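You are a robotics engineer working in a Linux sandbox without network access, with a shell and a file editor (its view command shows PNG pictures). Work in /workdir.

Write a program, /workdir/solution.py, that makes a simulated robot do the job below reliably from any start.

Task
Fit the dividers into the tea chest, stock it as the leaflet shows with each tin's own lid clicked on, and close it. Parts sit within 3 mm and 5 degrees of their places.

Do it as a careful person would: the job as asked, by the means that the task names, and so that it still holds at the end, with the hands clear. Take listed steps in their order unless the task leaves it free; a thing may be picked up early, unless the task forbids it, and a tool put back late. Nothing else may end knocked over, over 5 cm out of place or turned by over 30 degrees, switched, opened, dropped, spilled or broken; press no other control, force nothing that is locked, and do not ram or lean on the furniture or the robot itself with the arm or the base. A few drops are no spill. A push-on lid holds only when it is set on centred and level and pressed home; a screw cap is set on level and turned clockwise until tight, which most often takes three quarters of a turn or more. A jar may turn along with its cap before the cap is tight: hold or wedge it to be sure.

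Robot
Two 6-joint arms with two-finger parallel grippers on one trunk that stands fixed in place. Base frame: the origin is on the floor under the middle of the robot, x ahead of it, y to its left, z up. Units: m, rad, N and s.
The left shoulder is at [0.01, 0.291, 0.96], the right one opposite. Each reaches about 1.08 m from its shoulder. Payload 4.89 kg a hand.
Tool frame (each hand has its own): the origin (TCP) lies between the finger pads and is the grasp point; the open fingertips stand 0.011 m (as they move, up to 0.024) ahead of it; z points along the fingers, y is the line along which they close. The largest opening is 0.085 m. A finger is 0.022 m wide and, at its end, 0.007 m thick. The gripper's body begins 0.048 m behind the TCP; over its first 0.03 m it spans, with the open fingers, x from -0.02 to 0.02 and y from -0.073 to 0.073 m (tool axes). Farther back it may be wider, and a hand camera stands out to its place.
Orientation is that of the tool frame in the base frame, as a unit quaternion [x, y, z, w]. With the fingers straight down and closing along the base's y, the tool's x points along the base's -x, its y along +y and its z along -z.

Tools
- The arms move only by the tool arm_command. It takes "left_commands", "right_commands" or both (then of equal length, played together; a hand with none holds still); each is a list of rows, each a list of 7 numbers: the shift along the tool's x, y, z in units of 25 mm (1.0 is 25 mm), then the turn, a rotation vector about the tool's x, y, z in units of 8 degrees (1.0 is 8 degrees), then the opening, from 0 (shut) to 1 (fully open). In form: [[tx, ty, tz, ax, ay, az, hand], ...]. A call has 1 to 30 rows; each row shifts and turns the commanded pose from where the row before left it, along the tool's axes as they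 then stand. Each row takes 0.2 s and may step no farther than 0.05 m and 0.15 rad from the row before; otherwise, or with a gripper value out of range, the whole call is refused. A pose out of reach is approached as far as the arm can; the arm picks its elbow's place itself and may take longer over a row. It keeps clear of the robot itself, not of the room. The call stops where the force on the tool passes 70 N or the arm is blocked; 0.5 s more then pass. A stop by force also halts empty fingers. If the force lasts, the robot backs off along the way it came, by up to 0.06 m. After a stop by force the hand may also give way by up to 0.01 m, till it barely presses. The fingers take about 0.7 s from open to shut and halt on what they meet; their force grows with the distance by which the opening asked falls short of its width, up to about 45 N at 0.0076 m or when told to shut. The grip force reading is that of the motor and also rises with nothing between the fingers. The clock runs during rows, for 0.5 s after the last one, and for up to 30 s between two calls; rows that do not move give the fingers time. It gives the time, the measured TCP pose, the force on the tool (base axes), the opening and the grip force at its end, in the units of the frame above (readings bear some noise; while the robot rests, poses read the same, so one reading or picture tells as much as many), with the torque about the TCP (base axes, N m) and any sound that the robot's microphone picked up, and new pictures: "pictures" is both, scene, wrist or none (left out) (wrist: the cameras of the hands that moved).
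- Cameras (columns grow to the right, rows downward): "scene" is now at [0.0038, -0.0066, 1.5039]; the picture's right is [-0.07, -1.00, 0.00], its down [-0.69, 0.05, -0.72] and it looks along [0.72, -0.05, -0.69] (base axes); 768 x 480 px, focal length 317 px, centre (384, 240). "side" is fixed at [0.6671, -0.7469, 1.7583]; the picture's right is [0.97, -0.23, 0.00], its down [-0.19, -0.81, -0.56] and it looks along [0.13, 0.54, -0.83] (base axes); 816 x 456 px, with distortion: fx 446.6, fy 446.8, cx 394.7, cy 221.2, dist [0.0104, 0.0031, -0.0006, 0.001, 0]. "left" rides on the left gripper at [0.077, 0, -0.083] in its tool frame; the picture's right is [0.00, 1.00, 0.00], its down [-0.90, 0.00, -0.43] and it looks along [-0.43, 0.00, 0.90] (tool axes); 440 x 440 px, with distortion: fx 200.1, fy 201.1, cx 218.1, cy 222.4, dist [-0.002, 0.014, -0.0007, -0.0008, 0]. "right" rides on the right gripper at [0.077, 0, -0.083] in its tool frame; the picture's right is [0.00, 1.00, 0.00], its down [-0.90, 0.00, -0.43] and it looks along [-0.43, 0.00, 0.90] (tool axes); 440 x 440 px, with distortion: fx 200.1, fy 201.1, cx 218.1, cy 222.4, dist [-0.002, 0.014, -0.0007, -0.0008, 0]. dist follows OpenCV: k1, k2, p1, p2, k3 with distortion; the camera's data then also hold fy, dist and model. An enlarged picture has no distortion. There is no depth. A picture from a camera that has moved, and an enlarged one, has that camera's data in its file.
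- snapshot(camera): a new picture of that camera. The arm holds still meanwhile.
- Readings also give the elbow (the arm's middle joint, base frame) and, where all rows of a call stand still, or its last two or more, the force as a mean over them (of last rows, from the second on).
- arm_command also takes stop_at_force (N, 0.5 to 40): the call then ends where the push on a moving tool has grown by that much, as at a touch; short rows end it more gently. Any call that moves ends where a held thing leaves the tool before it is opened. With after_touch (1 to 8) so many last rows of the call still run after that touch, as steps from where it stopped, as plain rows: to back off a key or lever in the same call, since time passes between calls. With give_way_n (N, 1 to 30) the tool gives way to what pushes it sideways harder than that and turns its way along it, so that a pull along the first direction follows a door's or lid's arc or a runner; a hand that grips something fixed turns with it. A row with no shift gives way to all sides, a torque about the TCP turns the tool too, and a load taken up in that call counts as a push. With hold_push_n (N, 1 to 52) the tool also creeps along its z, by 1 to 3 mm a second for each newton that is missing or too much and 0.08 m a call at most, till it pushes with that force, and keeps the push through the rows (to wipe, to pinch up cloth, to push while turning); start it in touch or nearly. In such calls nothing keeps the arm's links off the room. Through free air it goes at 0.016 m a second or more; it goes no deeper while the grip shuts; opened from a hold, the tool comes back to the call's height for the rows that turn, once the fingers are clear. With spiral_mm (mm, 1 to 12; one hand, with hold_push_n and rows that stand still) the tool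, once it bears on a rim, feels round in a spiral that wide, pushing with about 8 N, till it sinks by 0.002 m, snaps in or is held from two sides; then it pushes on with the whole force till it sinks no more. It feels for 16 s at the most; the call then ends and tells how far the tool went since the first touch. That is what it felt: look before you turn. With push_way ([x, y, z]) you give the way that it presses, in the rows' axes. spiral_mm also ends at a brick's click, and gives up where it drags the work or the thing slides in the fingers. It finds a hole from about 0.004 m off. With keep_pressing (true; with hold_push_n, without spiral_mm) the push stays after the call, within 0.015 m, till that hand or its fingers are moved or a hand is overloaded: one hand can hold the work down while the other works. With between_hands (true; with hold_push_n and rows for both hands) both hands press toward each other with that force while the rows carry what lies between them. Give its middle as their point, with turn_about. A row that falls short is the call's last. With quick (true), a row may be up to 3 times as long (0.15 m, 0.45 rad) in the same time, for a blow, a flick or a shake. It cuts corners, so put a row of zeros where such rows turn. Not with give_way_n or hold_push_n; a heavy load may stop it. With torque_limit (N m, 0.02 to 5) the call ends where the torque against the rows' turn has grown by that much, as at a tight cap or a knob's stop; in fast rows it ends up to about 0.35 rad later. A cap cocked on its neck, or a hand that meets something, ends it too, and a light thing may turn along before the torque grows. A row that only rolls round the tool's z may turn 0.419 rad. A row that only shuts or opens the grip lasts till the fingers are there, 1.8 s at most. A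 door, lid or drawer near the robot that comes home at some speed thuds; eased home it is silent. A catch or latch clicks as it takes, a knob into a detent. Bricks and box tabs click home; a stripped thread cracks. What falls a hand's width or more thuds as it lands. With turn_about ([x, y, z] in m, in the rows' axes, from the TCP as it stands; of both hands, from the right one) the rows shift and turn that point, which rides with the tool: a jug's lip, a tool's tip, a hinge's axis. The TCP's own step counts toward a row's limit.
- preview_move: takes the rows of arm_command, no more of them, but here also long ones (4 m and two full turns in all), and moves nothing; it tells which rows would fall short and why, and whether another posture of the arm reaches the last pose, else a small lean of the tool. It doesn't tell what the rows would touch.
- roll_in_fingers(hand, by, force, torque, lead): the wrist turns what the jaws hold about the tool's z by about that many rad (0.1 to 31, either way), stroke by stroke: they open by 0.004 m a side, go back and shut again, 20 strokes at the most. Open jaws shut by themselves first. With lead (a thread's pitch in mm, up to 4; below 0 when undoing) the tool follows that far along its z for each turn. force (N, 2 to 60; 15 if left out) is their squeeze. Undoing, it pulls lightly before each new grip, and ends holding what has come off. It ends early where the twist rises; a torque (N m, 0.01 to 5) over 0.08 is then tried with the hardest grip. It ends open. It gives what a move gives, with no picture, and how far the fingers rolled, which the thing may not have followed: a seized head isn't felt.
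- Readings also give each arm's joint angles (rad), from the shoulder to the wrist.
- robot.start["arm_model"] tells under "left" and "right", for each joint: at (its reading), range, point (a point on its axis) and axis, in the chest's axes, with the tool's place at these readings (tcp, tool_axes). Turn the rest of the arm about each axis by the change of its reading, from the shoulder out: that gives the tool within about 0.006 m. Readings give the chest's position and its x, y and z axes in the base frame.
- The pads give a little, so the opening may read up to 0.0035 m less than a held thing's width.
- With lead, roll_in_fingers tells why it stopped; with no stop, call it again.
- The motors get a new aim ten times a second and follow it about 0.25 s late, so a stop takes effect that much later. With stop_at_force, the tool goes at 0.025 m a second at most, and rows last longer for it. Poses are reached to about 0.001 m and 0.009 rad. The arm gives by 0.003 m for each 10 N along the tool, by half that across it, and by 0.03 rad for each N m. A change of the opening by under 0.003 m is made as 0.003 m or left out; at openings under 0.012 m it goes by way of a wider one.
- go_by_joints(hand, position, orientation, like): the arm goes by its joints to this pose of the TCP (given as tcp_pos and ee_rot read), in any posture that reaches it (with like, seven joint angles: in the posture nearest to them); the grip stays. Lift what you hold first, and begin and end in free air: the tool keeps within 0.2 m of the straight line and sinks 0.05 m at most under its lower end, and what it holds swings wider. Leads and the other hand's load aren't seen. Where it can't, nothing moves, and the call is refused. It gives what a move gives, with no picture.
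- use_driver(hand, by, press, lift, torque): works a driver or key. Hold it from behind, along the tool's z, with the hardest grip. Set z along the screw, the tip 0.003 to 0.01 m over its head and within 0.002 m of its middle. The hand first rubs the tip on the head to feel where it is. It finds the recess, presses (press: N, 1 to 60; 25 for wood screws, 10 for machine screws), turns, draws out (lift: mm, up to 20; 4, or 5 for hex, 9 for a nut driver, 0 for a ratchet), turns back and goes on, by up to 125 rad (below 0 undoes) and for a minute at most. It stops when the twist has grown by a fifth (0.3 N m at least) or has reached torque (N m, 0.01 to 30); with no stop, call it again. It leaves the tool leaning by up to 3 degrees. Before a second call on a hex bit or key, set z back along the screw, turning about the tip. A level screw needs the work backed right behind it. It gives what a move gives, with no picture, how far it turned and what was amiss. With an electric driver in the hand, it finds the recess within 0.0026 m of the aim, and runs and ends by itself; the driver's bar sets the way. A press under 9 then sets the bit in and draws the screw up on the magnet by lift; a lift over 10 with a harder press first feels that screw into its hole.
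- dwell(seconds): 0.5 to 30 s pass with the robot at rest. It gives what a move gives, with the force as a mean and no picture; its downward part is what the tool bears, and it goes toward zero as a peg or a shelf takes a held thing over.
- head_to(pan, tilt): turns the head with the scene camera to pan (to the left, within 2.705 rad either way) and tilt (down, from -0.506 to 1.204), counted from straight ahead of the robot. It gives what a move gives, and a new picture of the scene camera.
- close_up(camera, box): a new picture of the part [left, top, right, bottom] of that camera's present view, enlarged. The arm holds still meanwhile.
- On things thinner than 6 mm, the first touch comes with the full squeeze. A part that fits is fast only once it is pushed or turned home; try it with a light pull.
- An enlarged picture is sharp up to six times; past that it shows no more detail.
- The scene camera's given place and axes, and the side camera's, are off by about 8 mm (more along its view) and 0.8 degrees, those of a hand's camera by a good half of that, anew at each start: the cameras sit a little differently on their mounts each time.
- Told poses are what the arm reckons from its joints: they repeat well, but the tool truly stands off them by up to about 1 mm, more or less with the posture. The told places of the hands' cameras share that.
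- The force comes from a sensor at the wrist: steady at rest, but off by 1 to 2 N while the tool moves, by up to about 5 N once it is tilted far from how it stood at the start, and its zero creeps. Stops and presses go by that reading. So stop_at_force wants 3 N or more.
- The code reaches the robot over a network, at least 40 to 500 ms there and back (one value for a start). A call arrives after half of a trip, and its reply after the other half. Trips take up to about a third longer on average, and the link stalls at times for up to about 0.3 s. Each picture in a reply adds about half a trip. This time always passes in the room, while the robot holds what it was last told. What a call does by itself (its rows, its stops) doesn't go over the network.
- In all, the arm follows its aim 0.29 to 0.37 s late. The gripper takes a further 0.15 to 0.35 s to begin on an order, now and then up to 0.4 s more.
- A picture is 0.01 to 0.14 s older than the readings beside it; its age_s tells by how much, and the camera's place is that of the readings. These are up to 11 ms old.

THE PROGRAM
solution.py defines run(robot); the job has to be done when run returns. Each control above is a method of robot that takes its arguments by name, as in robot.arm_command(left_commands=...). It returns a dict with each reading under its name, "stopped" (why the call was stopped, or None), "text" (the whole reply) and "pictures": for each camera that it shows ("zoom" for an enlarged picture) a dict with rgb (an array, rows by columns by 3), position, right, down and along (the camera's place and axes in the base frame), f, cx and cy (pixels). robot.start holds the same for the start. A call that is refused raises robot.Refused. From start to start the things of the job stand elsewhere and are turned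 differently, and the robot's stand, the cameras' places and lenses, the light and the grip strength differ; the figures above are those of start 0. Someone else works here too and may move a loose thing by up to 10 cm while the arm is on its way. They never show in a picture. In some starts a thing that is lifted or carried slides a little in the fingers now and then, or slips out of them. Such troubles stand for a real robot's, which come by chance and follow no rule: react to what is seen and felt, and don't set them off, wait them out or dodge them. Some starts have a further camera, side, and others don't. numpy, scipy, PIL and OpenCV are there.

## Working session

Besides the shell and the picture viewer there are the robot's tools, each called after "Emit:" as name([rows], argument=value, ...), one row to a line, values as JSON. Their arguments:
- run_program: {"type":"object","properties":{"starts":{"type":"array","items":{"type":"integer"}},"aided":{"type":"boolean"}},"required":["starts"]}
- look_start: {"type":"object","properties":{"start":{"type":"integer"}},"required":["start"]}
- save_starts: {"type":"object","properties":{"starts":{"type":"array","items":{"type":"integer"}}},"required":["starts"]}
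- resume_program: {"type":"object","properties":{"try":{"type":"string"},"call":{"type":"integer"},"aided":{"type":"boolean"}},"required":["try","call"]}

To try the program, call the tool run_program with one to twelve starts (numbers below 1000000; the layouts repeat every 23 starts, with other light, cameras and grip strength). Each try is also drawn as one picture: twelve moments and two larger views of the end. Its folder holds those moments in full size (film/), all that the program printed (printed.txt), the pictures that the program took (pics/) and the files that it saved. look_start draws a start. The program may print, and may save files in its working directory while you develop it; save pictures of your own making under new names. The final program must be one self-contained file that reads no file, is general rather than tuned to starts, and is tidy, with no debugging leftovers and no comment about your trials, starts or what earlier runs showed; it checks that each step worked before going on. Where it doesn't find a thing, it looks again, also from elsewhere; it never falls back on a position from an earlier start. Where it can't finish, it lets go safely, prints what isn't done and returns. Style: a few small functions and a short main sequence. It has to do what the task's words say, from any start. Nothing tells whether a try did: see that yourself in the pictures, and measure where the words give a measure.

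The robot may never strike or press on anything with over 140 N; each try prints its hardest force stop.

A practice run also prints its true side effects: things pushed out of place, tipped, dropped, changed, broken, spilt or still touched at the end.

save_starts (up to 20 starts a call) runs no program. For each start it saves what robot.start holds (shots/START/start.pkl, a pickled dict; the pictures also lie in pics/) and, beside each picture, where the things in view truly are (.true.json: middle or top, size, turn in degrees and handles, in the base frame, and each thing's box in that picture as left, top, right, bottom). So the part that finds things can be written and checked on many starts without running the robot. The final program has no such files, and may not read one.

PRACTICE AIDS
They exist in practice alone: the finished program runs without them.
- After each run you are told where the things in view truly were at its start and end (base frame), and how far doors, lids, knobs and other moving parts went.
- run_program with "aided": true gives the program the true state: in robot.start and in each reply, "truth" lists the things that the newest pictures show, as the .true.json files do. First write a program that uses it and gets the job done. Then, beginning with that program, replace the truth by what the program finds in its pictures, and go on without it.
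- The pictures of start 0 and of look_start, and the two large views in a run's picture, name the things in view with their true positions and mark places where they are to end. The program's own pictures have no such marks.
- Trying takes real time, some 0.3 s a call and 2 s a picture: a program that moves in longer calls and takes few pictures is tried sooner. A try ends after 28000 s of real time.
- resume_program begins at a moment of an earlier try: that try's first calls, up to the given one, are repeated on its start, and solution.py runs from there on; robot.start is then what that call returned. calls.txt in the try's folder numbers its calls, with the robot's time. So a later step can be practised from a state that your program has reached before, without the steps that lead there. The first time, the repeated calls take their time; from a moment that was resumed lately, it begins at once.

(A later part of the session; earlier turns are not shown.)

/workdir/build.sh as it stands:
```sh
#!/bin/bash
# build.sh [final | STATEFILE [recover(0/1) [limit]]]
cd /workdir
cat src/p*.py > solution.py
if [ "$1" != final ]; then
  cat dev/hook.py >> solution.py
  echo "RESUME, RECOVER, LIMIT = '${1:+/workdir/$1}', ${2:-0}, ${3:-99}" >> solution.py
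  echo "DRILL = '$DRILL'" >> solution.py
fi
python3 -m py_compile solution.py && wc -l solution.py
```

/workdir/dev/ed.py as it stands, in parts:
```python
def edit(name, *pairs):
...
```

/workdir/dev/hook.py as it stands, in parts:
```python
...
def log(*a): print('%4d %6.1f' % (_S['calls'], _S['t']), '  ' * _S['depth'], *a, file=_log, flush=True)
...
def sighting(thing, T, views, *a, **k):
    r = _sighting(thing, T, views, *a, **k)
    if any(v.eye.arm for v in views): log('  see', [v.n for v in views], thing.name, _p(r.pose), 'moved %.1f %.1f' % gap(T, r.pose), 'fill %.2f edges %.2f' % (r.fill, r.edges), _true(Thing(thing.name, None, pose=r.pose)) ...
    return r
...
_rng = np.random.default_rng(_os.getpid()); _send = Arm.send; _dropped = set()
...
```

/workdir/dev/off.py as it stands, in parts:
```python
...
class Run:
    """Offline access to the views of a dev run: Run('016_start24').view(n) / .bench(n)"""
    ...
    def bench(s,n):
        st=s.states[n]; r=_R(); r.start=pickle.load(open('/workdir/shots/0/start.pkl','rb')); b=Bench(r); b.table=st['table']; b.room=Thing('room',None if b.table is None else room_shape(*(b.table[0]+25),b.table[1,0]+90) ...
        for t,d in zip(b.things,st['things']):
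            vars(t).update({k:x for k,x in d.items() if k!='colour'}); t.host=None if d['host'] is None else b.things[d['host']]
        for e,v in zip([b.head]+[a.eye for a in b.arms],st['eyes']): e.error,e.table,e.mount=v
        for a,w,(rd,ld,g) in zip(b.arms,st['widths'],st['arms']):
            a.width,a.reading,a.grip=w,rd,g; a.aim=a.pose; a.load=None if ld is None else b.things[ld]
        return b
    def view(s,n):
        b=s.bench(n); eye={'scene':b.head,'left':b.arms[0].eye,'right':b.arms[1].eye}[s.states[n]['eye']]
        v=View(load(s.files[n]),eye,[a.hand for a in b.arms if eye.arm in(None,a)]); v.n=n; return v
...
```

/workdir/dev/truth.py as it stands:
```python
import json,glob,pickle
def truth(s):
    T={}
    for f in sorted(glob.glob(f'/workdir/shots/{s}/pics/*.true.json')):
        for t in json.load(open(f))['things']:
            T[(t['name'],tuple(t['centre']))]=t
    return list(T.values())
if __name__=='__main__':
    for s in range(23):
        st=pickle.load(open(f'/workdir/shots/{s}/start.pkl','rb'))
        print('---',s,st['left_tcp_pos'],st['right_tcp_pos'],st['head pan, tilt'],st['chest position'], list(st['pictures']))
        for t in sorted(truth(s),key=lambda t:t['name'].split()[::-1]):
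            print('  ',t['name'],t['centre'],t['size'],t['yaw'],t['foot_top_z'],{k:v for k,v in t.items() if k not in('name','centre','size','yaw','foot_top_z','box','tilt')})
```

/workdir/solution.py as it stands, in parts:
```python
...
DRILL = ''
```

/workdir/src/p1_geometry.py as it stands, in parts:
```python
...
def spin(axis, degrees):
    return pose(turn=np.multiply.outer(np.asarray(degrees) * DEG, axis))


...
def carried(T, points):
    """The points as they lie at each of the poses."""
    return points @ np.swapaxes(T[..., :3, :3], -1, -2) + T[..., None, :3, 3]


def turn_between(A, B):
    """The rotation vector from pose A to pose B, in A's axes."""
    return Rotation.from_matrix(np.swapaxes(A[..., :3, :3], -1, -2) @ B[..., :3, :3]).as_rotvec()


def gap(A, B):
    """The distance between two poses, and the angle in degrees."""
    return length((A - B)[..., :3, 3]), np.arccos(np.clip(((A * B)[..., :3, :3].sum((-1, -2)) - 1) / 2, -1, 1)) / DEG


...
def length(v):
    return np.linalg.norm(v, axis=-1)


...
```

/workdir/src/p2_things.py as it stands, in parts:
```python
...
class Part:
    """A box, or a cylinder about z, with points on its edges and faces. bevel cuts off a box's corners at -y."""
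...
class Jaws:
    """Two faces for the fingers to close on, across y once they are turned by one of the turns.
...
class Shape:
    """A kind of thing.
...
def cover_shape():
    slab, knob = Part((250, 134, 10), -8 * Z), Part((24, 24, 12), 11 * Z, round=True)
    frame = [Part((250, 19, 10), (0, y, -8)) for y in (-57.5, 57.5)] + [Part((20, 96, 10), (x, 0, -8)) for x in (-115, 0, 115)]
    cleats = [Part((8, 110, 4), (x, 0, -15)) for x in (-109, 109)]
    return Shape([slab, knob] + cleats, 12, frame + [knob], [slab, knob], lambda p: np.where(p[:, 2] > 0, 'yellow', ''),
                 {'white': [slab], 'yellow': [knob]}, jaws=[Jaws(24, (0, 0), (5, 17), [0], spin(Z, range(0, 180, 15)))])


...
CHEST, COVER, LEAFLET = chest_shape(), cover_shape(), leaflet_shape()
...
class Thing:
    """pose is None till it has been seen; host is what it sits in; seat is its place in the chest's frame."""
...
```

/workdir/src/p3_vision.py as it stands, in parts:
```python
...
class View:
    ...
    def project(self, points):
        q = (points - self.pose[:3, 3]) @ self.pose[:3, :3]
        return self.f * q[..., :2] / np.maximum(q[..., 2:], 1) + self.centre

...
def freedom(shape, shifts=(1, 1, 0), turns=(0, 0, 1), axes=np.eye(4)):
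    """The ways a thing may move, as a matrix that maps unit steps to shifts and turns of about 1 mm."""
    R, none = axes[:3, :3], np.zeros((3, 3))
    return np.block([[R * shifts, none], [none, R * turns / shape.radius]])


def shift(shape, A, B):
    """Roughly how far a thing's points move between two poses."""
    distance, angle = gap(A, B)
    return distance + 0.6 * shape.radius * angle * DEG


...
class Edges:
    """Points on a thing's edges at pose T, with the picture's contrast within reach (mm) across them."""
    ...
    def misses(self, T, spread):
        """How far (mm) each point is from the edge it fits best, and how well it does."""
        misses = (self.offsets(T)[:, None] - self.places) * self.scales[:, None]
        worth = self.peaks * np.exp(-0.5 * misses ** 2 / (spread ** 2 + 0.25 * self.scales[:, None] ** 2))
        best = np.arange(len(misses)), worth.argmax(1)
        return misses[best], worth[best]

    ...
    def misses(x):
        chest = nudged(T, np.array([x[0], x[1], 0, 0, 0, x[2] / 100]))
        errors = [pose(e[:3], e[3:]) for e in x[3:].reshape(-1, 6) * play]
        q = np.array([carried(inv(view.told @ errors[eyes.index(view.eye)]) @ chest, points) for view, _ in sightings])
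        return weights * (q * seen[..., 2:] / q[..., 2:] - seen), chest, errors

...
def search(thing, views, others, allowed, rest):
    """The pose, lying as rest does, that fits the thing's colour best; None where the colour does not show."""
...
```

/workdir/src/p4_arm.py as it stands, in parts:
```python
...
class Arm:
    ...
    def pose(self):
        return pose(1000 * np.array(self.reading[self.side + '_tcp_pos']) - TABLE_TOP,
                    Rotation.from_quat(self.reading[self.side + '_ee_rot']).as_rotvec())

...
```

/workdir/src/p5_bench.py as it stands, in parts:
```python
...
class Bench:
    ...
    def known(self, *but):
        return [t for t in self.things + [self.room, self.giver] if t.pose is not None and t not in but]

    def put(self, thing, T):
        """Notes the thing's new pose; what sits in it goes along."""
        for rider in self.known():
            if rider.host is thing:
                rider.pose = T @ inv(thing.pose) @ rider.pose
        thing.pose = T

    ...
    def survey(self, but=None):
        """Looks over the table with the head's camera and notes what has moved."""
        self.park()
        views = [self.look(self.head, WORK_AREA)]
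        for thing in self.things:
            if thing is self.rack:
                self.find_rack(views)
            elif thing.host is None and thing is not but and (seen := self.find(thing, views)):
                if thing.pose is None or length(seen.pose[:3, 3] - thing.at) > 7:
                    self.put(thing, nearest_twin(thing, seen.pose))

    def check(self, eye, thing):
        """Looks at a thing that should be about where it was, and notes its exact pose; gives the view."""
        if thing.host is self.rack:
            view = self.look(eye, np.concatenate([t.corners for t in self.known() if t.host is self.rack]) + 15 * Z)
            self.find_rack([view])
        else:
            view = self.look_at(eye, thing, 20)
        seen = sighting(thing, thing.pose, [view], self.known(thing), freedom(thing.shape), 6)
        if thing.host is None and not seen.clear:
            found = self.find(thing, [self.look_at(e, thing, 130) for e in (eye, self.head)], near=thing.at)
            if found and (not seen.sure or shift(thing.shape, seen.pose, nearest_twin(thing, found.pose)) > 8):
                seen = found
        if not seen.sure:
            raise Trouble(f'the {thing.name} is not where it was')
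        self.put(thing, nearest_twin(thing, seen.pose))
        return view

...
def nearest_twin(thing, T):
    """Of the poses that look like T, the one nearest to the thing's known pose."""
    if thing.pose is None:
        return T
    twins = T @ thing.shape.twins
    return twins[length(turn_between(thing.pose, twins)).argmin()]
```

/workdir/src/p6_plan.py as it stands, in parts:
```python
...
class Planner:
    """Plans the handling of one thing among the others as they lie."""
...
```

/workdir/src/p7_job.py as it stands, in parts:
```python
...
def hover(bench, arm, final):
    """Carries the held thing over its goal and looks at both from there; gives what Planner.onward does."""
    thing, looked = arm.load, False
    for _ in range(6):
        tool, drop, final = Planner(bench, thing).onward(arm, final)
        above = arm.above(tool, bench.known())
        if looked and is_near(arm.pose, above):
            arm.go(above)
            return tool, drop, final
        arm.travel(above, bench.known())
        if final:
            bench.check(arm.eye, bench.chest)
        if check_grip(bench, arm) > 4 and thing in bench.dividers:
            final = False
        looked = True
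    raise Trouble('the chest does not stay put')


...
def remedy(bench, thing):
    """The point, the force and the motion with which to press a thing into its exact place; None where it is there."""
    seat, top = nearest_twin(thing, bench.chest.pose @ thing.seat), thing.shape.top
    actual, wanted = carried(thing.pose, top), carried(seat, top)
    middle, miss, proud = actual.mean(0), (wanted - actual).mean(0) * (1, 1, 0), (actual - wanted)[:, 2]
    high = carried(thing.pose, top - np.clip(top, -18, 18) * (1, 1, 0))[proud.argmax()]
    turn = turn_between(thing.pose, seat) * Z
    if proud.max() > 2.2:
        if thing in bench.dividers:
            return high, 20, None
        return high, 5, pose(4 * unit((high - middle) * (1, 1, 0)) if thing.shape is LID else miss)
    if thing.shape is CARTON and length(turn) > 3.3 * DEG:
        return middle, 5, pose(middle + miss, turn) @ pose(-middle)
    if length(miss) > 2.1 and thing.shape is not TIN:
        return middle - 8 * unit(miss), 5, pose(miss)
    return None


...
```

View /tmp/a.png

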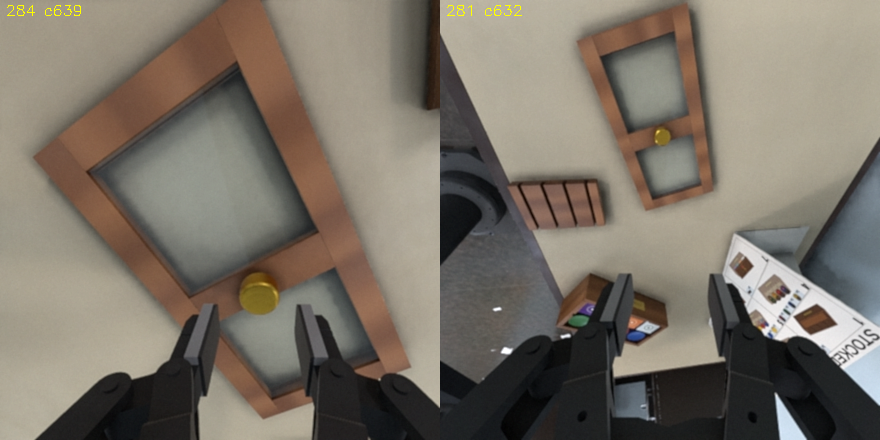

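```bash
cd /workdir && python3 - <<'E'
import glob,re,collections
import numpy as np
for d in sorted(glob.glob('runs/01[6-9]_*')+glob.glob('runs/02*')):
    try: L=open(d+'/log.txt').read().splitlines()
    except: continue
    res=collections.defaultdict(list)
    for l in L:
        m=re.search(r'see \[(\d+)\] (.*?) \[.*moved ([\d.]+) [\d.]+ fill ([-\d.]+) edges ([\d.]+)',l)
        if m and float(m[4])>0.3:
            n=m[2]; n='cover' if n=='tea chest lid' else 'chest' if n=='tea chest' else n.split()[0]+'C' if 'carton' in n else 'lid' if 'lid' in n else 'tin' if 'tin' in n else 'div' if 'divider' in n else n
            res[n].append(float(m[5]))
    print(d[5:], ' '.join('%s %.2f'%(k,min(res[k])) for k in ('cover','chest','div','tin','lid','whiteC','orangeC') if res[k]))
E
```

```text
016_start24 cover 0.56 chest 0.52 div 0.64 tin 0.69 lid 0.42 whiteC 0.77 orangeC 0.60
016_start26 chest 0.23 div 0.61
016_start29 cover 0.60 chest 0.54 div 0.67 tin 0.76 lid 0.40 whiteC 0.74 orangeC 0.63
016_start32 chest 0.55 div 0.77 tin 0.73 lid 0.32
016_start34 chest 0.44 div 0.72 tin 0.34
016_start46 chest 0.64 div 0.71
017_start26 cover 0.61 chest 0.54 div 0.62 tin 0.82 lid 0.74 whiteC 0.80 orangeC 0.77
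017_start32 
017_start34 cover 0.60 chest 0.57 div 0.58 tin 0.82 lid 0.75 whiteC 0.76 orangeC 0.79
017_start37 cover 0.54 chest 0.58 div 0.74 tin 0.81 lid 0.71 whiteC 0.79 orangeC 0.70
017_start42 cover 0.58 chest 0.62 div 0.72 tin 0.82 lid 0.39 whiteC 0.78 orangeC 0.78
017_start46 cover 0.50 chest 0.56 div 0.76 tin 0.78 lid 0.68 whiteC 0.80 orangeC 0.78
018_start26 chest 0.77
019_start47 chest 0.63 div 0.60
019_start48 chest 0.64 div 0.52
019_start49 div 0.78
019_start50 chest 0.59 tin 0.77 lid 0.73 orangeC 0.81
019_start51 
019_start52 chest 0.65 tin 0.82 lid 0.78
019_start53 chest 0.49 tin 0.75 lid 0.59
019_start54 
020_start55 cover 0.61 chest 0.57 div 0.70 tin 0.64 lid 0.70 whiteC 0.73 orangeC 0.73
020_start56 cover 0.59 chest 0.53 div 0.32 tin 0.81 lid 0.72 whiteC 0.81 orangeC 0.75
020_start57 cover 0.60 chest 0.60 div 0.58 tin 0.80 lid 0.68 whiteC 0.79 orangeC 0.76
020_start58 cover 0.60 chest 0.53 div 0.19 tin 0.81 lid 0.76 whiteC 0.77 orangeC 0.71
020_start59 
020_start60 
020_start61 cover 0.56 chest 0.38 div 0.43 tin 0.82 lid 0.73 whiteC 0.87 orangeC 0.59
020_start62 
020_start63 cover 0.54 chest 0.54 div 0.42 tin 0.83 lid 0.71 whiteC 0.79 orangeC 0.74
020_start64 cover 0.52 chest 0.62 div 0.52 tin 0.82 lid 0.70 whiteC 0.78 orangeC 0.73
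021_start65 cover 0.61 chest 0.49 div 0.68 tin 0.82 lid 0.73 whiteC 0.75 orangeC 0.76
021_start66 cover 0.61 chest 0.58 div 0.50 tin 0.81 lid 0.75 whiteC 0.81 orangeC 0.71
021_start67 cover 0.56 chest 0.52 div 0.56 tin 0.82 lid 0.70 whiteC 0.81 orangeC 0.77
021_start68 cover 0.63 chest 0.56 div 0.69 tin 0.81 lid 0.66 whiteC 0.70 orangeC 0.78
021_start69 cover 0.53 chest 0.61 div 0.68 tin 0.81 lid 0.73 whiteC 0.81 orangeC 0.82
021_start70 cover 0.66 chest 0.48 div 0.69 tin 0.84 lid 0.70 whiteC 0.84 orangeC 0.69
021_start71 cover 0.49 chest 0.55 div 0.64 tin 0.80 lid 0.72 whiteC 0.80 orangeC 0.73
021_start72 cover 0.62 chest 0.60 div 0.66 tin 0.85 lid 0.74 whiteC 0.80 orangeC 0.74
021_start73 cover 0.59 chest 0.59 div 0.71 tin 0.82 lid 0.71 whiteC 0.76 orangeC 0.77
021_start74 cover 0.57 chest 0.55 div 0.68 tin 0.80 lid 0.70 whiteC 0.81 orangeC 0.81
```

```bash
cd /workdir && cat dev/off.py | head -60
```

```text
import sys,glob,json,time; sys.path.insert(0,'/workdir/dev')
from geo import load
from truth import truth
from PIL import Image
exec(''.join(open(f'/workdir/src/{n}.py').read() for n in('p1_geometry','p2_things','p3_vision','p4_arm','p5_bench','p6_plan')))
np.set_printoptions(precision=2,suppress=True,linewidth=170)
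class FakeEye:
    def __init__(s,trust=1): s.error=np.eye(4); s.table=None; s.trust=trust; s.blur=.6
def draw(view,things,gain=1.4,scale=2,matches=None):
    im=cv2.resize(np.clip(view.rgb*gain,0,255).astype(np.uint8),None,fx=scale,fy=scale,interpolation=cv2.INTER_CUBIC)
    for t in things:
        if t.pose is None: continue
        eye=(inv(t.pose)@view.pose)[:3,3]
        for p in t.shape.outline:
            pts=p.contours(eye)[0]; pts=pts[~np.any([q.hides(eye,pts,-.3) for q in t.shape.parts],0)]
            for u,v in (view.project(carried(t.pose,pts))+.5)*scale:
                if 0<=u<im.shape[1]-1 and 0<=v<im.shape[0]-1: im[int(v):int(v)+1+(scale>1),int(u):int(u)+1+(scale>1)]=(0,255,255) if t.colour not in('teal','white') else (255,0,255)
    return im
def sheet(ims,n,f='/tmp/a.png'):
    h=max(i.shape[0] for i in ims); w=max(i.shape[1] for i in ims); W=np.zeros((h*((len(ims)+n-1)//n),w*n,3),np.uint8)
    for k,i in enumerate(ims): W[k//n*h:k//n*h+i.shape[0],k%n*w:k%n*w+i.shape[1]]=i
    Image.fromarray(W).save(f)
def true_things(s):
    out=[]
    for t in truth(s%23):
        n=t['name']; c=n.split()[0]
        sh,col=(COVER,'wood') if n=='tea chest lid' else (CHEST,'wood') if n=='tea chest' else (LONG,'tan') if c=='long' else (SHORT,'tan') if c=='short' else (LID,c) if 'lid' in n else (TIN,c) if 'tin' in n else (CARTON,c)
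        T=pose(1000*np.array(t['centre'])-TABLE_TOP)@spin(Z,t['yaw'])
        if sh is LID: T[2,3]=5.5
        out.append(Thing(n,sh,col,T))
    return out
def dataset():
    for d in sorted(glob.glob('/workdir/runs/01[23]_*')):
        s=int(d.split('start')[1]); fs=sorted(glob.glob(d+'/pics/*zoom.png')); eyes=[FakeEye() for i in range(3)]
        views=[View(load(f),eyes[0 if i<5 else 1 if i<9 else 2]) for i,f in enumerate(fs)]
        things=true_things(s); g=grid(np.arange(650,1000,8),np.arange(-400,500,8),[0.])
        for e in eyes:
            px=[]
            for v in views:
                if v.eye is e:
                    uv=v.project(g); ok=v.inside(uv)&~v.hidden(g,things,12); px.append(pick(v.rgb,uv[ok]))
            e.table=np.median(np.concatenate(px),0)
        yield s,views,eyes,things
def calibrated():
    import pickle; cal=pickle.load(open('/workdir/dev/cal.pkl','rb'))
    for s,views,eyes,things in dataset():
        [t for t in things if t.shape is CHEST][0].pose=cal[s][0]
        for e,x in zip(eyes,cal[s][1]): e.error=x
        yield s,views,eyes,things
def feats(sh):
    r,g,b=np.moveaxis(np.log(sh+0.1),-1,0); return np.stack([r-g,b-g,(r+g+b)/3-0.1],-1)
from PIL import ImageDraw
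def rectv(v,T,xr,yr,res,step=10,gain=1.6):
    xs=np.arange(*xr,res); ys=np.arange(yr[1],yr[0],-res); g=grid(ys,xs,[0.])[:,[1,0,2]]
    im=Image.fromarray(np.clip(gain*pick(v.rgb,v.project(carried(T,g))),0,255).astype(np.uint8).reshape(len(ys),len(xs),3)); d=ImageDraw.Draw(im)
    for x in np.arange(np.ceil(xr[0]/step)*step,xr[1],step):
        u=(x-xr[0])/res; d.line([u,0,u,8],fill='cyan'); d.text((u+1,8),'%g'%x,fill='cyan')
        for y in np.arange(np.ceil(yr[0]/step)*step,yr[1],step): d.point((u,(yr[1]-y)/res),fill='cyan')
    for y in np.arange(np.ceil(yr[0]/step)*step,yr[1],step):
        w=(yr[1]-y)/res; d.line([0,w,8,w],fill='cyan'); d.text((9,w-4),'%g'%y,fill='cyan')
```

```bash
cd /workdir && sed -n 60,120p dev/off.py; cat dev/ed.py
```

```text
        w=(yr[1]-y)/res; d.line([0,w,8,w],fill='cyan'); d.text((9,w-4),'%g'%y,fill='cyan')
    return np.array(im)
import pickle
class _R: pass
class Run:
    """Offline access to the views of a dev run: Run('016_start24').view(n) / .bench(n)"""
    def __init__(s,name):
        s.dir=glob.glob(f'/workdir/runs/{name}*')[0]; s.files=sorted(glob.glob(s.dir+'/pics/*zoom.png'),key=lambda f:int(f.split('/')[-1].split('_')[0])); s.states=[]
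        with open(s.dir+'/views.pkl','rb') as f:
            try:
                while True: s.states.append(pickle.load(f))
            except EOFError: pass
        s.files=s.files[len(s.files)-len(s.states):]
    def bench(s,n):
        st=s.states[n]; r=_R(); r.start=pickle.load(open('/workdir/shots/0/start.pkl','rb')); b=Bench(r); b.table=st['table']; b.room=Thing('room',None if b.table is None else room_shape(*(b.table[0]+25),b.table[1,0]+90),pose=st['room'])
        for t,d in zip(b.things,st['things']):
            vars(t).update({k:x for k,x in d.items() if k!='colour'}); t.host=None if d['host'] is None else b.things[d['host']]
        for e,v in zip([b.head]+[a.eye for a in b.arms],st['eyes']): e.error,e.table,e.mount=v
        for a,w,(rd,ld,g) in zip(b.arms,st['widths'],st['arms']):
            a.width,a.reading,a.grip=w,rd,g; a.aim=a.pose; a.load=None if ld is None else b.things[ld]
        return b
    def view(s,n):
        b=s.bench(n); eye={'scene':b.head,'left':b.arms[0].eye,'right':b.arms[1].eye}[s.states[n]['eye']]
        v=View(load(s.files[n]),eye,[a.hand for a in b.arms if eye.arm in(None,a)]); v.n=n; return v
    def truth(s,n,name): return [(1000*np.array(t['centre'])-TABLE_TOP,t.get('yaw'),t.get('tilt')) for t in s.states[n]['truth'] or [] if t['name']==name.rstrip(' 123')]
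def named(b,name): return [t for t in b.things if t.name.startswith(name)][0]
def ps(T): return '[%.1f %.1f %.1f yaw %.1f tilt %.1f]' % (*T[:3, 3], np.arctan2(T[1, 0], T[0, 0]) / DEG, slope(T[:3, 2]))
def edit(name, *pairs):
    import glob
    p=glob.glob(f'/workdir/src/{name}*.py')[0] if name!='hook' else '/workdir/dev/hook.py'; s=open(p).read()
    for a,b in pairs:
        if isinstance(a,tuple):
            i=s.index(a[0]); j=s.index(a[1],i) if a[1] else len(s); s=s[:i]+b+s[j:]
        else:
            assert a in s,a
            s=s.replace(a,b)
    open(p,'w').write(s)
```

```bash
cd /workdir && cat > dev/t_cover.py <<'E'
import sys; sys.path.insert(0,'/workdir/dev')
from off import *
import re
cases=[]
for d in sorted(glob.glob('runs/021_*')+glob.glob('runs/017_start46')+glob.glob('runs/020_start64')):
    L=open(d+'/log.txt').read().splitlines(); R=Run(d[5:])
    for l in L:
        m=re.search(r'see \[(\d+)\] tea chest lid \[([-\d.]+) ([-\d.]+) ([-\d.]+) yaw ([-\d.]+) tilt ([\d.]+).*fill ([-\d.]+) edges ([\d.]+)',l)
        if m and float(m[7])>0.3 and float(m[4])<18:
            cases.append((d[5:],R,int(m[1]),pose([float(m[i]) for i in(2,3,4)])@spin(Z,float(m[5]))))
for name,R,n,T in cases:
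    b=R.bench(n); v=R.view(n); c=b.cover; out=[]
    # residuals of the window edges
    win=[Part((95,96,0.01),(x,0,-3)) for x in(-57.5,57.5)]
    sh=cover_shape(); sh.outline=win; t=Thing('c',sh,'wood',T)
    e=Edges(v,t,T,b.known(c),4); m,w=e.misses(T,2)
    p=e.points; 
    for lab,sel,ax in(('xin',abs(abs(p[:,0])-10)<.01,0),('xout',abs(abs(p[:,0])-105)<.01,0),('y',abs(abs(p[:,1])-48)<.01,1)):
        d=np.zeros((len(p),3)); d[:,ax]=np.sign(p[:,ax])
        rate=((v.project(carried(T,p+d))-e.pixels)*e.normals).sum(1)*e.scales
        ok=sel&(w>.2)&(abs(rate)>.3)
        out.append('%s %.1f(%.2f)'%(lab,np.median(-m[ok]/rate[ok]) if ok.any() else 9,w[sel].mean() if sel.any() else 0))
    s0=sighting(c,T,[v],b.known(c),freedom(COVER),6)
    sh2=cover_shape(); sh2.outline=sh2.outline+win; s1=sighting(Thing('c',sh2,'wood',T),T,[v],b.known(c),freedom(COVER),6)
    print(name,n,*out,'| %.2f -> %.2f moved %.1f %.1f'%(s0.edges,s1.edges,*gap(s0.pose,s1.pose)))
E
python3 dev/t_cover.py
```

```text
017_start46 250 xin 2.9(0.48) xout 1.2(0.69) y 0.2(0.77) | 0.50 -> 0.54 moved 1.2 0.0
020_start64 263 xin 2.5(0.31) xout -0.5(0.81) y -1.5(0.61) | 0.55 -> 0.59 moved 0.8 0.1
021_start65 248 xin 2.7(0.43) xout 0.1(0.85) y 0.2(0.84) | 0.61 -> 0.59 moved 1.6 0.0
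021_start65 255 xin 2.9(0.31) xout 1.1(0.82) y 0.1(0.76) | 0.70 -> 0.60 moved 1.1 0.1
021_start66 261 xin 2.8(0.30) xout 1.1(0.80) y 0.2(0.83) | 0.62 -> 0.60 moved 0.7 0.0
021_start67 228 xin 2.8(0.31) xout 0.9(0.85) y 0.1(0.80) | 0.55 -> 0.55 moved 0.6 0.0
021_start68 245 xin 2.9(0.29) xout 1.2(0.81) y 0.2(0.86) | 0.65 -> 0.60 moved 0.8 0.0
021_start69 277 xin 2.6(0.46) xout 0.4(0.82) y 0.0(0.79) | 0.53 -> 0.59 moved 0.8 0.1
021_start70 247 xin 3.0(0.29) xout 1.3(0.82) y 0.3(0.85) | 0.67 -> 0.60 moved 1.0 0.1
021_start71 284 xin 2.4(0.35) xout -0.9(0.70) y 0.2(0.83) | 0.49 -> 0.57 moved 1.5 0.0
021_start72 211 xin 3.0(0.41) xout 0.1(0.89) y 0.2(0.80) | 0.61 -> 0.52 moved 1.3 0.1
021_start73 252 xin 3.0(0.30) xout 1.2(0.82) y 0.3(0.83) | 0.59 -> 0.58 moved 1.4 0.1
021_start74 217 xin 2.8(0.29) xout 1.1(0.81) y 0.2(0.82) | 0.56 -> 0.57 moved 0.9 0.0
```

```bash
cd /workdir && sed -i 's/Part((95,96,0.01),(x,0,-3)) for x in(-57.5,57.5)/Part((93,96.4,0.01),(x,0,-3)) for x in(-59.5,59.5)/; s/abs(p\[:,0\])-10)/abs(p[:,0])-13)/; s/abs(p\[:,0\])-105)/abs(p[:,0])-106)/; s/abs(p\[:,1\])-48)/abs(p[:,1])-48.2)/' dev/t_cover.py && python3 dev/t_cover.py
```

```text
017_start46 250 xin -0.1(0.73) xout 0.3(0.81) y -0.1(0.78) | 0.50 -> 0.69 moved 0.2 0.1
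020_start64 263 xin 0.3(0.76) xout 0.0(0.85) y -1.6(0.61) | 0.55 -> 0.73 moved 0.3 0.0
021_start65 248 xin 0.3(0.79) xout 0.6(0.83) y -0.1(0.88) | 0.61 -> 0.78 moved 0.4 0.1
021_start65 255 xin -0.1(0.78) xout 0.1(0.91) y -0.2(0.80) | 0.70 -> 0.77 moved 0.1 0.0
021_start66 261 xin -0.1(0.81) xout 0.2(0.92) y -0.1(0.89) | 0.62 -> 0.77 moved 0.1 0.0
021_start67 228 xin -0.2(0.78) xout -0.1(0.91) y -0.1(0.84) | 0.55 -> 0.72 moved 0.1 0.0
021_start68 245 xin 0.1(0.81) xout 0.3(0.92) y -0.1(0.90) | 0.65 -> 0.79 moved 0.1 0.0
021_start69 277 xin -0.1(0.77) xout -0.3(0.88) y -0.4(0.81) | 0.53 -> 0.69 moved 0.2 0.1
021_start70 247 xin -0.1(0.79) xout 0.3(0.95) y 0.0(0.91) | 0.67 -> 0.79 moved 0.1 0.1
021_start71 284 xin 0.3(0.70) xout 0.3(0.84) y -0.1(0.84) | 0.49 -> 0.65 moved 0.2 0.0
021_start72 211 xin 0.0(0.76) xout 0.3(0.87) y -0.0(0.81) | 0.61 -> 0.70 moved 0.1 0.1
021_start73 252 xin 0.1(0.81) xout 0.3(0.93) y 0.0(0.87) | 0.59 -> 0.76 moved 0.0 0.0
021_start74 217 xin -0.0(0.78) xout 0.2(0.92) y -0.0(0.87) | 0.56 -> 0.74 moved 0.2 0.0
```

```bash
cd /workdir && python3 - <<'E'
exec(open('/workdir/dev/ed.py').read())
edit('p2',("""    return Shape([slab, knob] + cleats, 12, frame + [knob], [slab, knob], lambda p: np.where(p[:, 2] > 0, 'yellow', ''),
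                 {'white': [slab], 'yellow': [knob]}, jaws=[Jaws(24, (0, 0), (5, 17), [0], spin(Z, range(0, 180, 15)))])""",
"""    windows = [Part((93, 96.4, 0.01), (x, 0, -3)) for x in (-59.5, 59.5)]
    return Shape([slab, knob] + cleats, 12, frame + [knob], [slab, knob] + windows,
                 lambda p: np.where(p[:, 2] > 0, 'yellow', ''), {'white': [slab], 'yellow': [knob]},
                 jaws=[Jaws(24, (0, 0), (5, 17), [0], spin(Z, range(0, 180, 15)))])"""))
edit('p5',("""    return twins[length(turn_between(thing.pose, twins)).argmin()]
""","""    T = twins[length(turn_between(thing.pose, twins)).argmin()]
    return T @ pose(turn=turn_between(T, thing.pose) * Z) if thing.shape.parts[0].round else T
"""),
('''    def check(self, eye, thing):
        """Looks at a thing that should be about where it was, and notes its exact pose; gives the view."""
''','''    def check(self, eye, thing, slack=0):
        """Looks at a thing that should be about where it was, and notes a move of more than slack; gives the view."""
'''),
("""        self.put(thing, nearest_twin(thing, seen.pose))
        return view
""","""        if shift(thing.shape, thing.pose, T := nearest_twin(thing, seen.pose)) > slack:
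            self.put(thing, T)
        return view
"""))
edit('p7',("""            bench.check(arm.eye, bench.chest)
""","""            bench.check(arm.eye, bench.chest, slack=6 if thing is bench.cover else 0)
"""),
('''    """Carries the held thing over its goal and looks at both from there; gives what Planner.onward does."""
''','''    """Carries the held thing over its goal and looks at both from there; gives what Planner.onward does.

    The cover hides most of the chest, so that only a larger move of the chest can be told from behind it.
    """
'''),
("""    if proud.max() > 2.2:
        if thing in bench.dividers:
            return high, 20, None
        return""","""    if thing in bench.dividers:
        return (high, 20, None) if proud.max() > 2.2 else None
    if proud.max() > 2.2:
        return"""))
E
grep -n "nearest_twin" src/*.py
```

```text
src/p5_bench.py:121:                    self.put(thing, nearest_twin(thing, seen.pose))
src/p5_bench.py:133:            if found and (not seen.sure or shift(thing.shape, seen.pose, nearest_twin(thing, found.pose)) > 8):
src/p5_bench.py:137:        if shift(thing.shape, thing.pose, T := nearest_twin(thing, seen.pose)) > slack:
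src/p5_bench.py:207:        starts = [self.chest.pose] + ([] if T is None else 2 * [nearest_twin(self.chest, T)])
src/p5_bench.py:274:def nearest_twin(thing, T):
src/p7_job.py:167:    seat, top = nearest_twin(thing, bench.chest.pose @ thing.seat), thing.shape.top
src/p7_job.py:197:    seat = nearest_twin(thing, bench.chest.pose @ thing.seat)
```

```bash
cd /workdir && sed -n 148,200p dev/hook.py; DRILL=topple ./build.sh
```

```text
        _attempt(review, bench, lids + cartons); _attempt(fit, bench, bench.cover)
    else:
        i = int(_rng.integers(4))
        for t in bench.dividers[:2] if _rng.random() < 0.45 else [tins[i], lids[i], cartons[i]]:
            _attempt(_topple, bench, t)
            _attempt(close_tin, bench, tins[i], t) if t.shape is LID else _attempt(fit, bench, t)
    free_hands(bench)
def resumed(bench, thing):
    order = bench.dividers + sorted(bench.tins.values(), key=lambda t: -abs(t.seat[0, 3]) - t.seat[0, 3] / -100) 
    order += [bench.lids[t.colour] for t in order[4:]] + sorted(bench.cartons.values(), key=lambda t: abs(t.seat[0, 3]) + t.seat[0, 3] / 100) + [bench.cover]
    if RECOVER == 1: find_again(bench, thing)
    if RECOVER == 2: return review(bench, [t for t in order[8:16] if t.host is bench.chest]), free_hands(bench)
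    for t in order[order.index(thing):][:LIMIT]:
        if t is bench.cover: review(bench, order[8:16])
        close_tin(bench, bench.tins[t.colour], t) if t.shape is LID else fit(bench, t)
    free_hands(bench)
1941 solution.py
```

```bash
cd /workdir && python3 - <<'E'
exec(open('/workdir/dev/ed.py').read())
edit('hook',("for t in bench.dividers[:2] if _rng.random() < 0.45 else","for t in bench.dividers[:3] if DRILL == 'flat' or _rng.random() < 0.45 else"))
E
DRILL=flat ./build.sh
```

```text
1941 solution.py
```

Emit:
run_program(starts=[75,76,77,78,79,80])

```text
start 75: the program ran to its end; ended at 911 s after 319 calls; force stops 0; side effects: none; picture: runs/022_start75/film.png
truly, at the start (base frame, m): tea chest middle [0.837, 0.113, 0.777], turned 148.0 degrees; long divider middle [0.793, 0.427, 0.768], turned -99.0 degrees; short divider middle [0.692, 0.443, 0.768], turned -99.0 degrees; short divider middle [0.726, 0.438, 0.768], turned -99.0 degrees; short divider middle [0.759, 0.432, 0.768], turned -99.0 degrees; red tea tin middle [0.627, -0.132, 0.768], turned -93.0 degrees; green tea tin middle [0.617, -0.25, 0.768], turned -133.0 degrees; blue tea tin middle [1.021, -0.185, 0.768], turned -31.0 degrees; yellow tea tin middle [0.75, -0.264, 0.768], turned 107.0 degrees; teal tea bag carton middle [1.036, -0.107, 0.77], turned -83.0 degrees; white tea bag carton middle [0.906, -0.303, 0.77], turned 35.0 degrees; purple tea bag carton middle [0.7, -0.064, 0.77], turned -8.0 degrees; orange tea bag carton middle [0.685, -0.41, 0.77], turned -117.0 degrees; tea chest lid middle [0.932, 0.448, 0.757], turned -76.0 degrees; red tin lid middle [0.945, -0.417, 0.745], turned -54.0 degrees; green tin lid middle [0.704, -0.158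, 0.745], turned -68.0 degrees
truly, at the end (base frame, m): tea chest middle [0.837, 0.112, 0.777], turned 147.0 degrees; long divider middle [0.837, 0.112, 0.77], turned 148.0 degrees; short divider middle [0.689, 0.443, 0.768], turned -99.0 degrees; short divider middle [0.728, 0.045, 0.742], turned -59.0 degrees; short divider middle [0.886, 0.081, 0.77], turned -122.0 degrees; red tea tin middle [0.627, -0.132, 0.768], turned -93.0 degrees; green tea tin middle [0.617, -0.25, 0.768], turned -133.0 degrees; blue tea tin middle [1.021, -0.185, 0.768], turned -31.0 degrees; yellow tea tin middle [0.75, -0.264, 0.768], turned 107.0 degrees; teal tea bag carton middle [1.036, -0.107, 0.77], turned -83.0 degrees; white tea bag carton middle [0.906, -0.303, 0.77], turned 35.0 degrees; purple tea bag carton middle [0.7, -0.064, 0.77], turned -8.0 degrees; orange tea bag carton middle [0.685, -0.41, 0.77], turned -117.0 degrees; tea chest lid middle [0.932, 0.448, 0.757], turned -76.0 degrees; red tin lid middle [0.945, -0.417, 0.745], turned -54.0 degrees; green tin lid middle [0.704, -0.158, 0.745], turned -68.0 degrees

start 76: the program ran to its end; ended at 715 s after 309 calls; force stops 0; side effects: none; picture: runs/022_start76/film.png
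truly, at the start (base frame, m): tea chest middle [0.723, 0.16, 0.777], turned 10.0 degrees; long divider middle [0.73, 0.485, 0.768], turned -83.0 degrees; short divider middle [0.628, 0.473, 0.768], turned -83.0 degrees; short divider middle [0.662, 0.477, 0.768], turned -83.0 degrees; short divider middle [0.696, 0.481, 0.768], turned -83.0 degrees; red tea tin middle [0.951, -0.211, 0.768], turned 89.0 degrees; green tea tin middle [0.852, -0.042, 0.768], turned -128.0 degrees; blue tea tin middle [0.648, -0.227, 0.768], turned 149.0 degrees; yellow tea tin middle [0.795, -0.143, 0.768], turned -69.0 degrees; teal tea bag carton middle [0.726, 0.014, 0.77], turned 26.0 degrees; white tea bag carton middle [0.684, -0.069, 0.77], turned -60.0 degrees; purple tea bag carton middle [0.731, -0.303, 0.77], turned -8.0 degrees; orange tea bag carton middle [0.979, -0.093, 0.77], turned -35.0 degrees; tea chest lid middle [0.876, 0.444, 0.757], turned -91.0 degrees; red tin lid middle [0.964, -0.304, 0.745], turned 15.0 degrees; green tin lid middle [0.904, 0.253, 0.745], turned 80.0 degrees
truly, at the end (base frame, m): tea chest middle [0.722, 0.16, 0.777], turned 10.0 degrees; long divider middle [0.721, 0.159, 0.77], turned -170.0 degrees; short divider middle [0.665, 0.149, 0.77], turned -80.0 degrees; short divider middle [0.66, 0.477, 0.768], turned -84.0 degrees; short divider middle [0.722, 0.159, 0.77], turned -80.0 degrees; red tea tin middle [0.951, -0.211, 0.768], turned 89.0 degrees; green tea tin middle [0.852, -0.042, 0.768], turned -128.0 degrees; blue tea tin middle [0.648, -0.227, 0.768], turned 149.0 degrees; yellow tea tin middle [0.696, 0.307, 0.768], turned -63.0 degrees; teal tea bag carton middle [0.657, 0.015, 0.77], turned 19.0 degrees; white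 tea bag carton middle [0.684, -0.069, 0.77], turned -60.0 degrees; purple tea bag carton middle [0.731, -0.303, 0.77], turned -8.0 degrees; orange tea bag carton middle [0.979, -0.093, 0.77], turned -35.0 degrees; tea chest lid middle [0.876, 0.444, 0.757], turned -91.0 degrees; red tin lid middle [0.964, -0.304, 0.745], turned 15.0 degrees; green tin lid middle [0.904, 0.253, 0.745], turned 80.0 degrees

start 77: the program ran to its end; ended at 587 s after 251 calls; force stops 0; side effects: none; picture: runs/022_start77/film.png
truly, at the start (base frame, m): tea chest middle [0.824, 0.111, 0.777], turned -93.0 degrees; long divider middle [0.723, 0.406, 0.768], turned -90.0 degrees; short divider middle [0.621, 0.405, 0.768], turned -90.0 degrees; short divider middle [0.655, 0.405, 0.768], turned -90.0 degrees; short divider middle [0.689, 0.406, 0.768], turned -90.0 degrees; red tea tin middle [0.955, -0.153, 0.768], turned -14.0 degrees; green tea tin middle [0.771, -0.382, 0.768], turned -112.0 degrees; blue tea tin middle [0.642, -0.163, 0.768], turned -112.0 degrees; yellow tea tin middle [0.674, -0.283, 0.768], turned -102.0 degrees; teal tea bag carton middle [0.684, 0.147, 0.77], turned 8.0 degrees; white tea bag carton middle [0.669, -0.405, 0.77], turned -133.0 degrees; purple tea bag carton middle [0.953, -0.243, 0.77], turned -13.0 degrees; orange tea bag carton middle [0.852, -0.157, 0.77], turned -67.0 degrees; tea chest lid middle [0.887, 0.431, 0.757], turned -178.0 degrees; red tin lid middle [0.768, -0.181, 0.745], turned 70.0 degrees; green tin lid middle [0.7, 0.004, 0.745], turned 73.0 degrees
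truly, at the end (base frame, m): tea chest middle [0.825, 0.11, 0.777], turned -93.0 degrees; long divider middle [0.825, 0.111, 0.77], turned -93.0 degrees; short divider middle [0.828, 0.168, 0.77], turned -3.0 degrees; short divider middle [0.655, 0.405, 0.768], turned -90.0 degrees; short divider middle [0.825, 0.11, 0.77], turned 177.0 degrees; red tea tin middle [0.955, -0.153, 0.768], turned -14.0 degrees; green tea tin middle [0.771, -0.382, 0.768], turned -112.0 degrees; blue tea tin middle [0.642, -0.163, 0.768], turned -112.0 degrees; yellow tea tin middle [0.674, -0.283, 0.768], turned -102.0 degrees; teal tea bag carton middle [0.684, 0.147, 0.77], turned 8.0 degrees; white tea bag carton middle [0.669, -0.405, 0.77], turned -133.0 degrees; purple tea bag carton middle [0.953, -0.243, 0.77], turned -13.0 degrees; orange tea bag carton middle [0.852, -0.157, 0.77], turned -67.0 degrees; tea chest lid middle [0.887, 0.431, 0.757], turned -178.0 degrees; red tin lid middle [0.768, -0.181, 0.745], turned 70.0 degrees; green tin lid middle [0.7, 0.004, 0.745], turned 73.0 degrees

start 78: the program ran to its end; ended at 875 s after 351 calls; force stops 0; side effects: none; picture: runs/022_start78/film.png
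truly, at the start (base frame, m): tea chest middle [0.887, 0.079, 0.777], turned -91.0 degrees; long divider middle [0.785, 0.365, 0.768], turned -89.0 degrees; short divider middle [0.683, 0.363, 0.768], turned -89.0 degrees; short divider middle [0.717, 0.363, 0.768], turned -89.0 degrees; short divider middle [0.751, 0.364, 0.768], turned -89.0 degrees; red tea tin middle [0.842, -0.158, 0.768], turned 105.0 degrees; green tea tin middle [0.735, 0.074, 0.768], turned 132.0 degrees; blue tea tin middle [0.972, -0.398, 0.768], turned 56.0 degrees; yellow tea tin middle [0.767, -0.387, 0.768], turned -90.0 degrees; teal tea bag carton middle [0.676, -0.056, 0.77], turned 162.0 degrees; white tea bag carton middle [1.032, -0.129, 0.77], turned 156.0 degrees; purple tea bag carton middle [0.731, -0.245, 0.77], turned -88.0 degrees; orange tea bag carton middle [0.718, -0.474, 0.77], turned 132.0 degrees; tea chest lid middle [1.008, 0.424, 0.757], turned -176.0 degrees; red tin lid middle [0.937, -0.285, 0.745], turned 165.0 degrees; green tin lid middle [1.034, -0.237, 0.745], turned 45.0 degrees
truly, at the end (base frame, m): tea chest middle [0.886, 0.081, 0.777], turned -91.0 degrees; long divider middle [0.886, 0.081, 0.77], turned -91.0 degrees; short divider middle [0.885, 0.082, 0.77], turned 179.0 degrees; short divider middle [0.715, 0.364, 0.768], turned -89.0 degrees; short divider middle [0.887, 0.139, 0.77], turned 179.0 degrees; red tea tin middle [0.736, 0.22, 0.768], turned 107.0 degrees; green tea tin middle [0.735, 0.074, 0.768], turned 132.0 degrees; blue tea tin middle [0.972, -0.398, 0.768], turned 56.0 degrees; yellow tea tin middle [0.767, -0.387, 0.768], turned -90.0 degrees; teal tea bag carton middle [0.792, 0.499, 0.77], turned 165.0 degrees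; white tea bag carton middle [1.032, -0.129, 0.77], turned 156.0 degrees; purple tea bag carton middle [0.731, -0.245, 0.77], turned -88.0 degrees; orange tea bag carton middle [0.718, -0.474, 0.77], turned 132.0 degrees; tea chest lid middle [1.008, 0.424, 0.757], turned -176.0 degrees; red tin lid middle [0.937, -0.285, 0.745], turned 165.0 degrees; green tin lid middle [1.034, -0.237, 0.745], turned 45.0 degrees

start 79: the program ran to its end; ended at 955 s after 369 calls; force stops 0; side effects: none; picture: runs/022_start79/film.png
truly, at the start (base frame, m): tea chest middle [0.851, 0.101, 0.777], turned -104.0 degrees; long divider middle [0.725, 0.413, 0.768], turned -99.0 degrees; short divider middle [0.624, 0.429, 0.768], turned -99.0 degrees; short divider middle [0.657, 0.424, 0.768], turned -99.0 degrees; short divider middle [0.691, 0.418, 0.768], turned -99.0 degrees; red tea tin middle [1.081, -0.267, 0.768], turned -118.0 degrees; green tea tin middle [0.619, -0.29, 0.768], turned -90.0 degrees; blue tea tin middle [0.664, -0.188, 0.768], turned 110.0 degrees; yellow tea tin middle [0.68, -0.368, 0.768], turned -95.0 degrees; teal tea bag carton middle [0.797, -0.121, 0.77], turned -68.0 degrees; white tea bag carton middle [0.666, 0.121, 0.77], turned -33.0 degrees; purple tea bag carton middle [0.782, -0.414, 0.77], turned -69.0 degrees; orange tea bag carton middle [0.86, -0.347, 0.77], turned 16.0 degrees; tea chest lid middle [1.02, 0.383, 0.757], turned -4.0 degrees; red tin lid middle [0.988, -0.332, 0.745], turned -120.0 degrees; green tin lid middle [0.709, -0.006, 0.745], turned -14.0 degrees
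truly, at the end (base frame, m): tea chest middle [0.853, 0.096, 0.777], turned -105.0 degrees; long divider middle [0.853, 0.096, 0.77], turned -105.0 degrees; short divider middle [0.867, 0.152, 0.77], turned -15.0 degrees; short divider middle [0.658, 0.424, 0.768], turned -99.0 degrees; short divider middle [0.853, 0.096, 0.77], turned -15.0 degrees; red tea tin middle [1.081, -0.267, 0.768], turned -118.0 degrees; green tea tin middle [0.619, -0.29, 0.768], turned -90.0 degrees; blue tea tin middle [0.664, -0.188, 0.768], turned 110.0 degrees; yellow tea tin middle [0.68, -0.368, 0.768], turned -95.0 degrees; teal tea bag carton middle [0.797, -0.121, 0.77], turned -68.0 degrees; white tea bag carton middle [0.666, 0.121, 0.77], turned -33.0 degrees; purple tea bag carton middle [0.782, -0.414, 0.77], turned -69.0 degrees; orange tea bag carton middle [0.86, -0.347, 0.77], turned 16.0 degrees; tea chest lid middle [1.02, 0.383, 0.757], turned -4.0 degrees; red tin lid middle [0.988, -0.332, 0.745], turned -120.0 degrees; green tin lid middle [0.709, -0.006, 0.745], turned -14.0 degrees

start 80: the program ran to its end; ended at 1248 s after 440 calls; force stops 1, the hardest at 70 N; side effects: none; picture: runs/022_start80/film.png
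truly, at the start (base frame, m): tea chest middle [0.744, 0.073, 0.777], turned -152.0 degrees; long divider middle [0.732, 0.32, 0.768], turned -76.0 degrees; short divider middle [0.633, 0.297, 0.768], turned -76.0 degrees; short divider middle [0.666, 0.304, 0.768], turned -76.0 degrees; short divider middle [0.699, 0.312, 0.768], turned -76.0 degrees; red tea tin middle [0.856, -0.134, 0.768], turned 100.0 degrees; green tea tin middle [0.954, -0.422, 0.768], turned 1.0 degrees; blue tea tin middle [0.74, -0.14, 0.768], turned -91.0 degrees; yellow tea tin middle [0.795, -0.333, 0.768], turned -12.0 degrees; teal tea bag carton middle [0.644, -0.121, 0.77], turned 60.0 degrees; white tea bag carton middle [0.7, -0.276, 0.77], turned -21.0 degrees; purple tea bag carton middle [0.673, -0.36, 0.77], turned -37.0 degrees; orange tea bag carton middle [0.67, -0.453, 0.77], turned 20.0 degrees; tea chest lid middle [0.851, 0.396, 0.757], turned -89.0 degrees; red tin lid middle [0.823, -0.248, 0.745], turned 105.0 degrees; green tin lid middle [0.936, 0.064, 0.745], turned 80.0 degrees
truly, at the end (base frame, m): tea chest middle [0.745, 0.075, 0.777], turned -153.0 degrees; long divider middle [0.745, 0.075, 0.77], turned -153.0 degrees; short divider middle [0.738, -0.05, 0.742], turned -142.0 degrees; short divider middle [0.664, 0.304, 0.768], turned -77.0 degrees; short divider middle [0.797, 0.101, 0.77], turned 117.0 degrees; red tea tin middle [0.696, 0.188, 0.768], turned 74.0 degrees; green tea tin middle [0.954, -0.422, 0.768], turned 1.0 degrees; blue tea tin middle [0.74, -0.14, 0.768], turned -91.0 degrees; yellow tea tin middle [0.795, -0.333, 0.768], turned -12.0 degrees; teal tea bag carton middle [0.644, -0.121, 0.77], turned 60.0 degrees; white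 tea bag carton middle [0.7, -0.276, 0.77], turned -21.0 degrees; purple tea bag carton middle [0.673, -0.36, 0.77], turned -37.0 degrees; orange tea bag carton middle [0.67, -0.453, 0.77], turned 20.0 degrees; tea chest lid middle [0.851, 0.396, 0.757], turned -89.0 degrees; red tin lid middle [0.823, -0.248, 0.745], turned 105.0 degrees; green tin lid middle [0.936, 0.064, 0.745], turned 80.0 degrees
```

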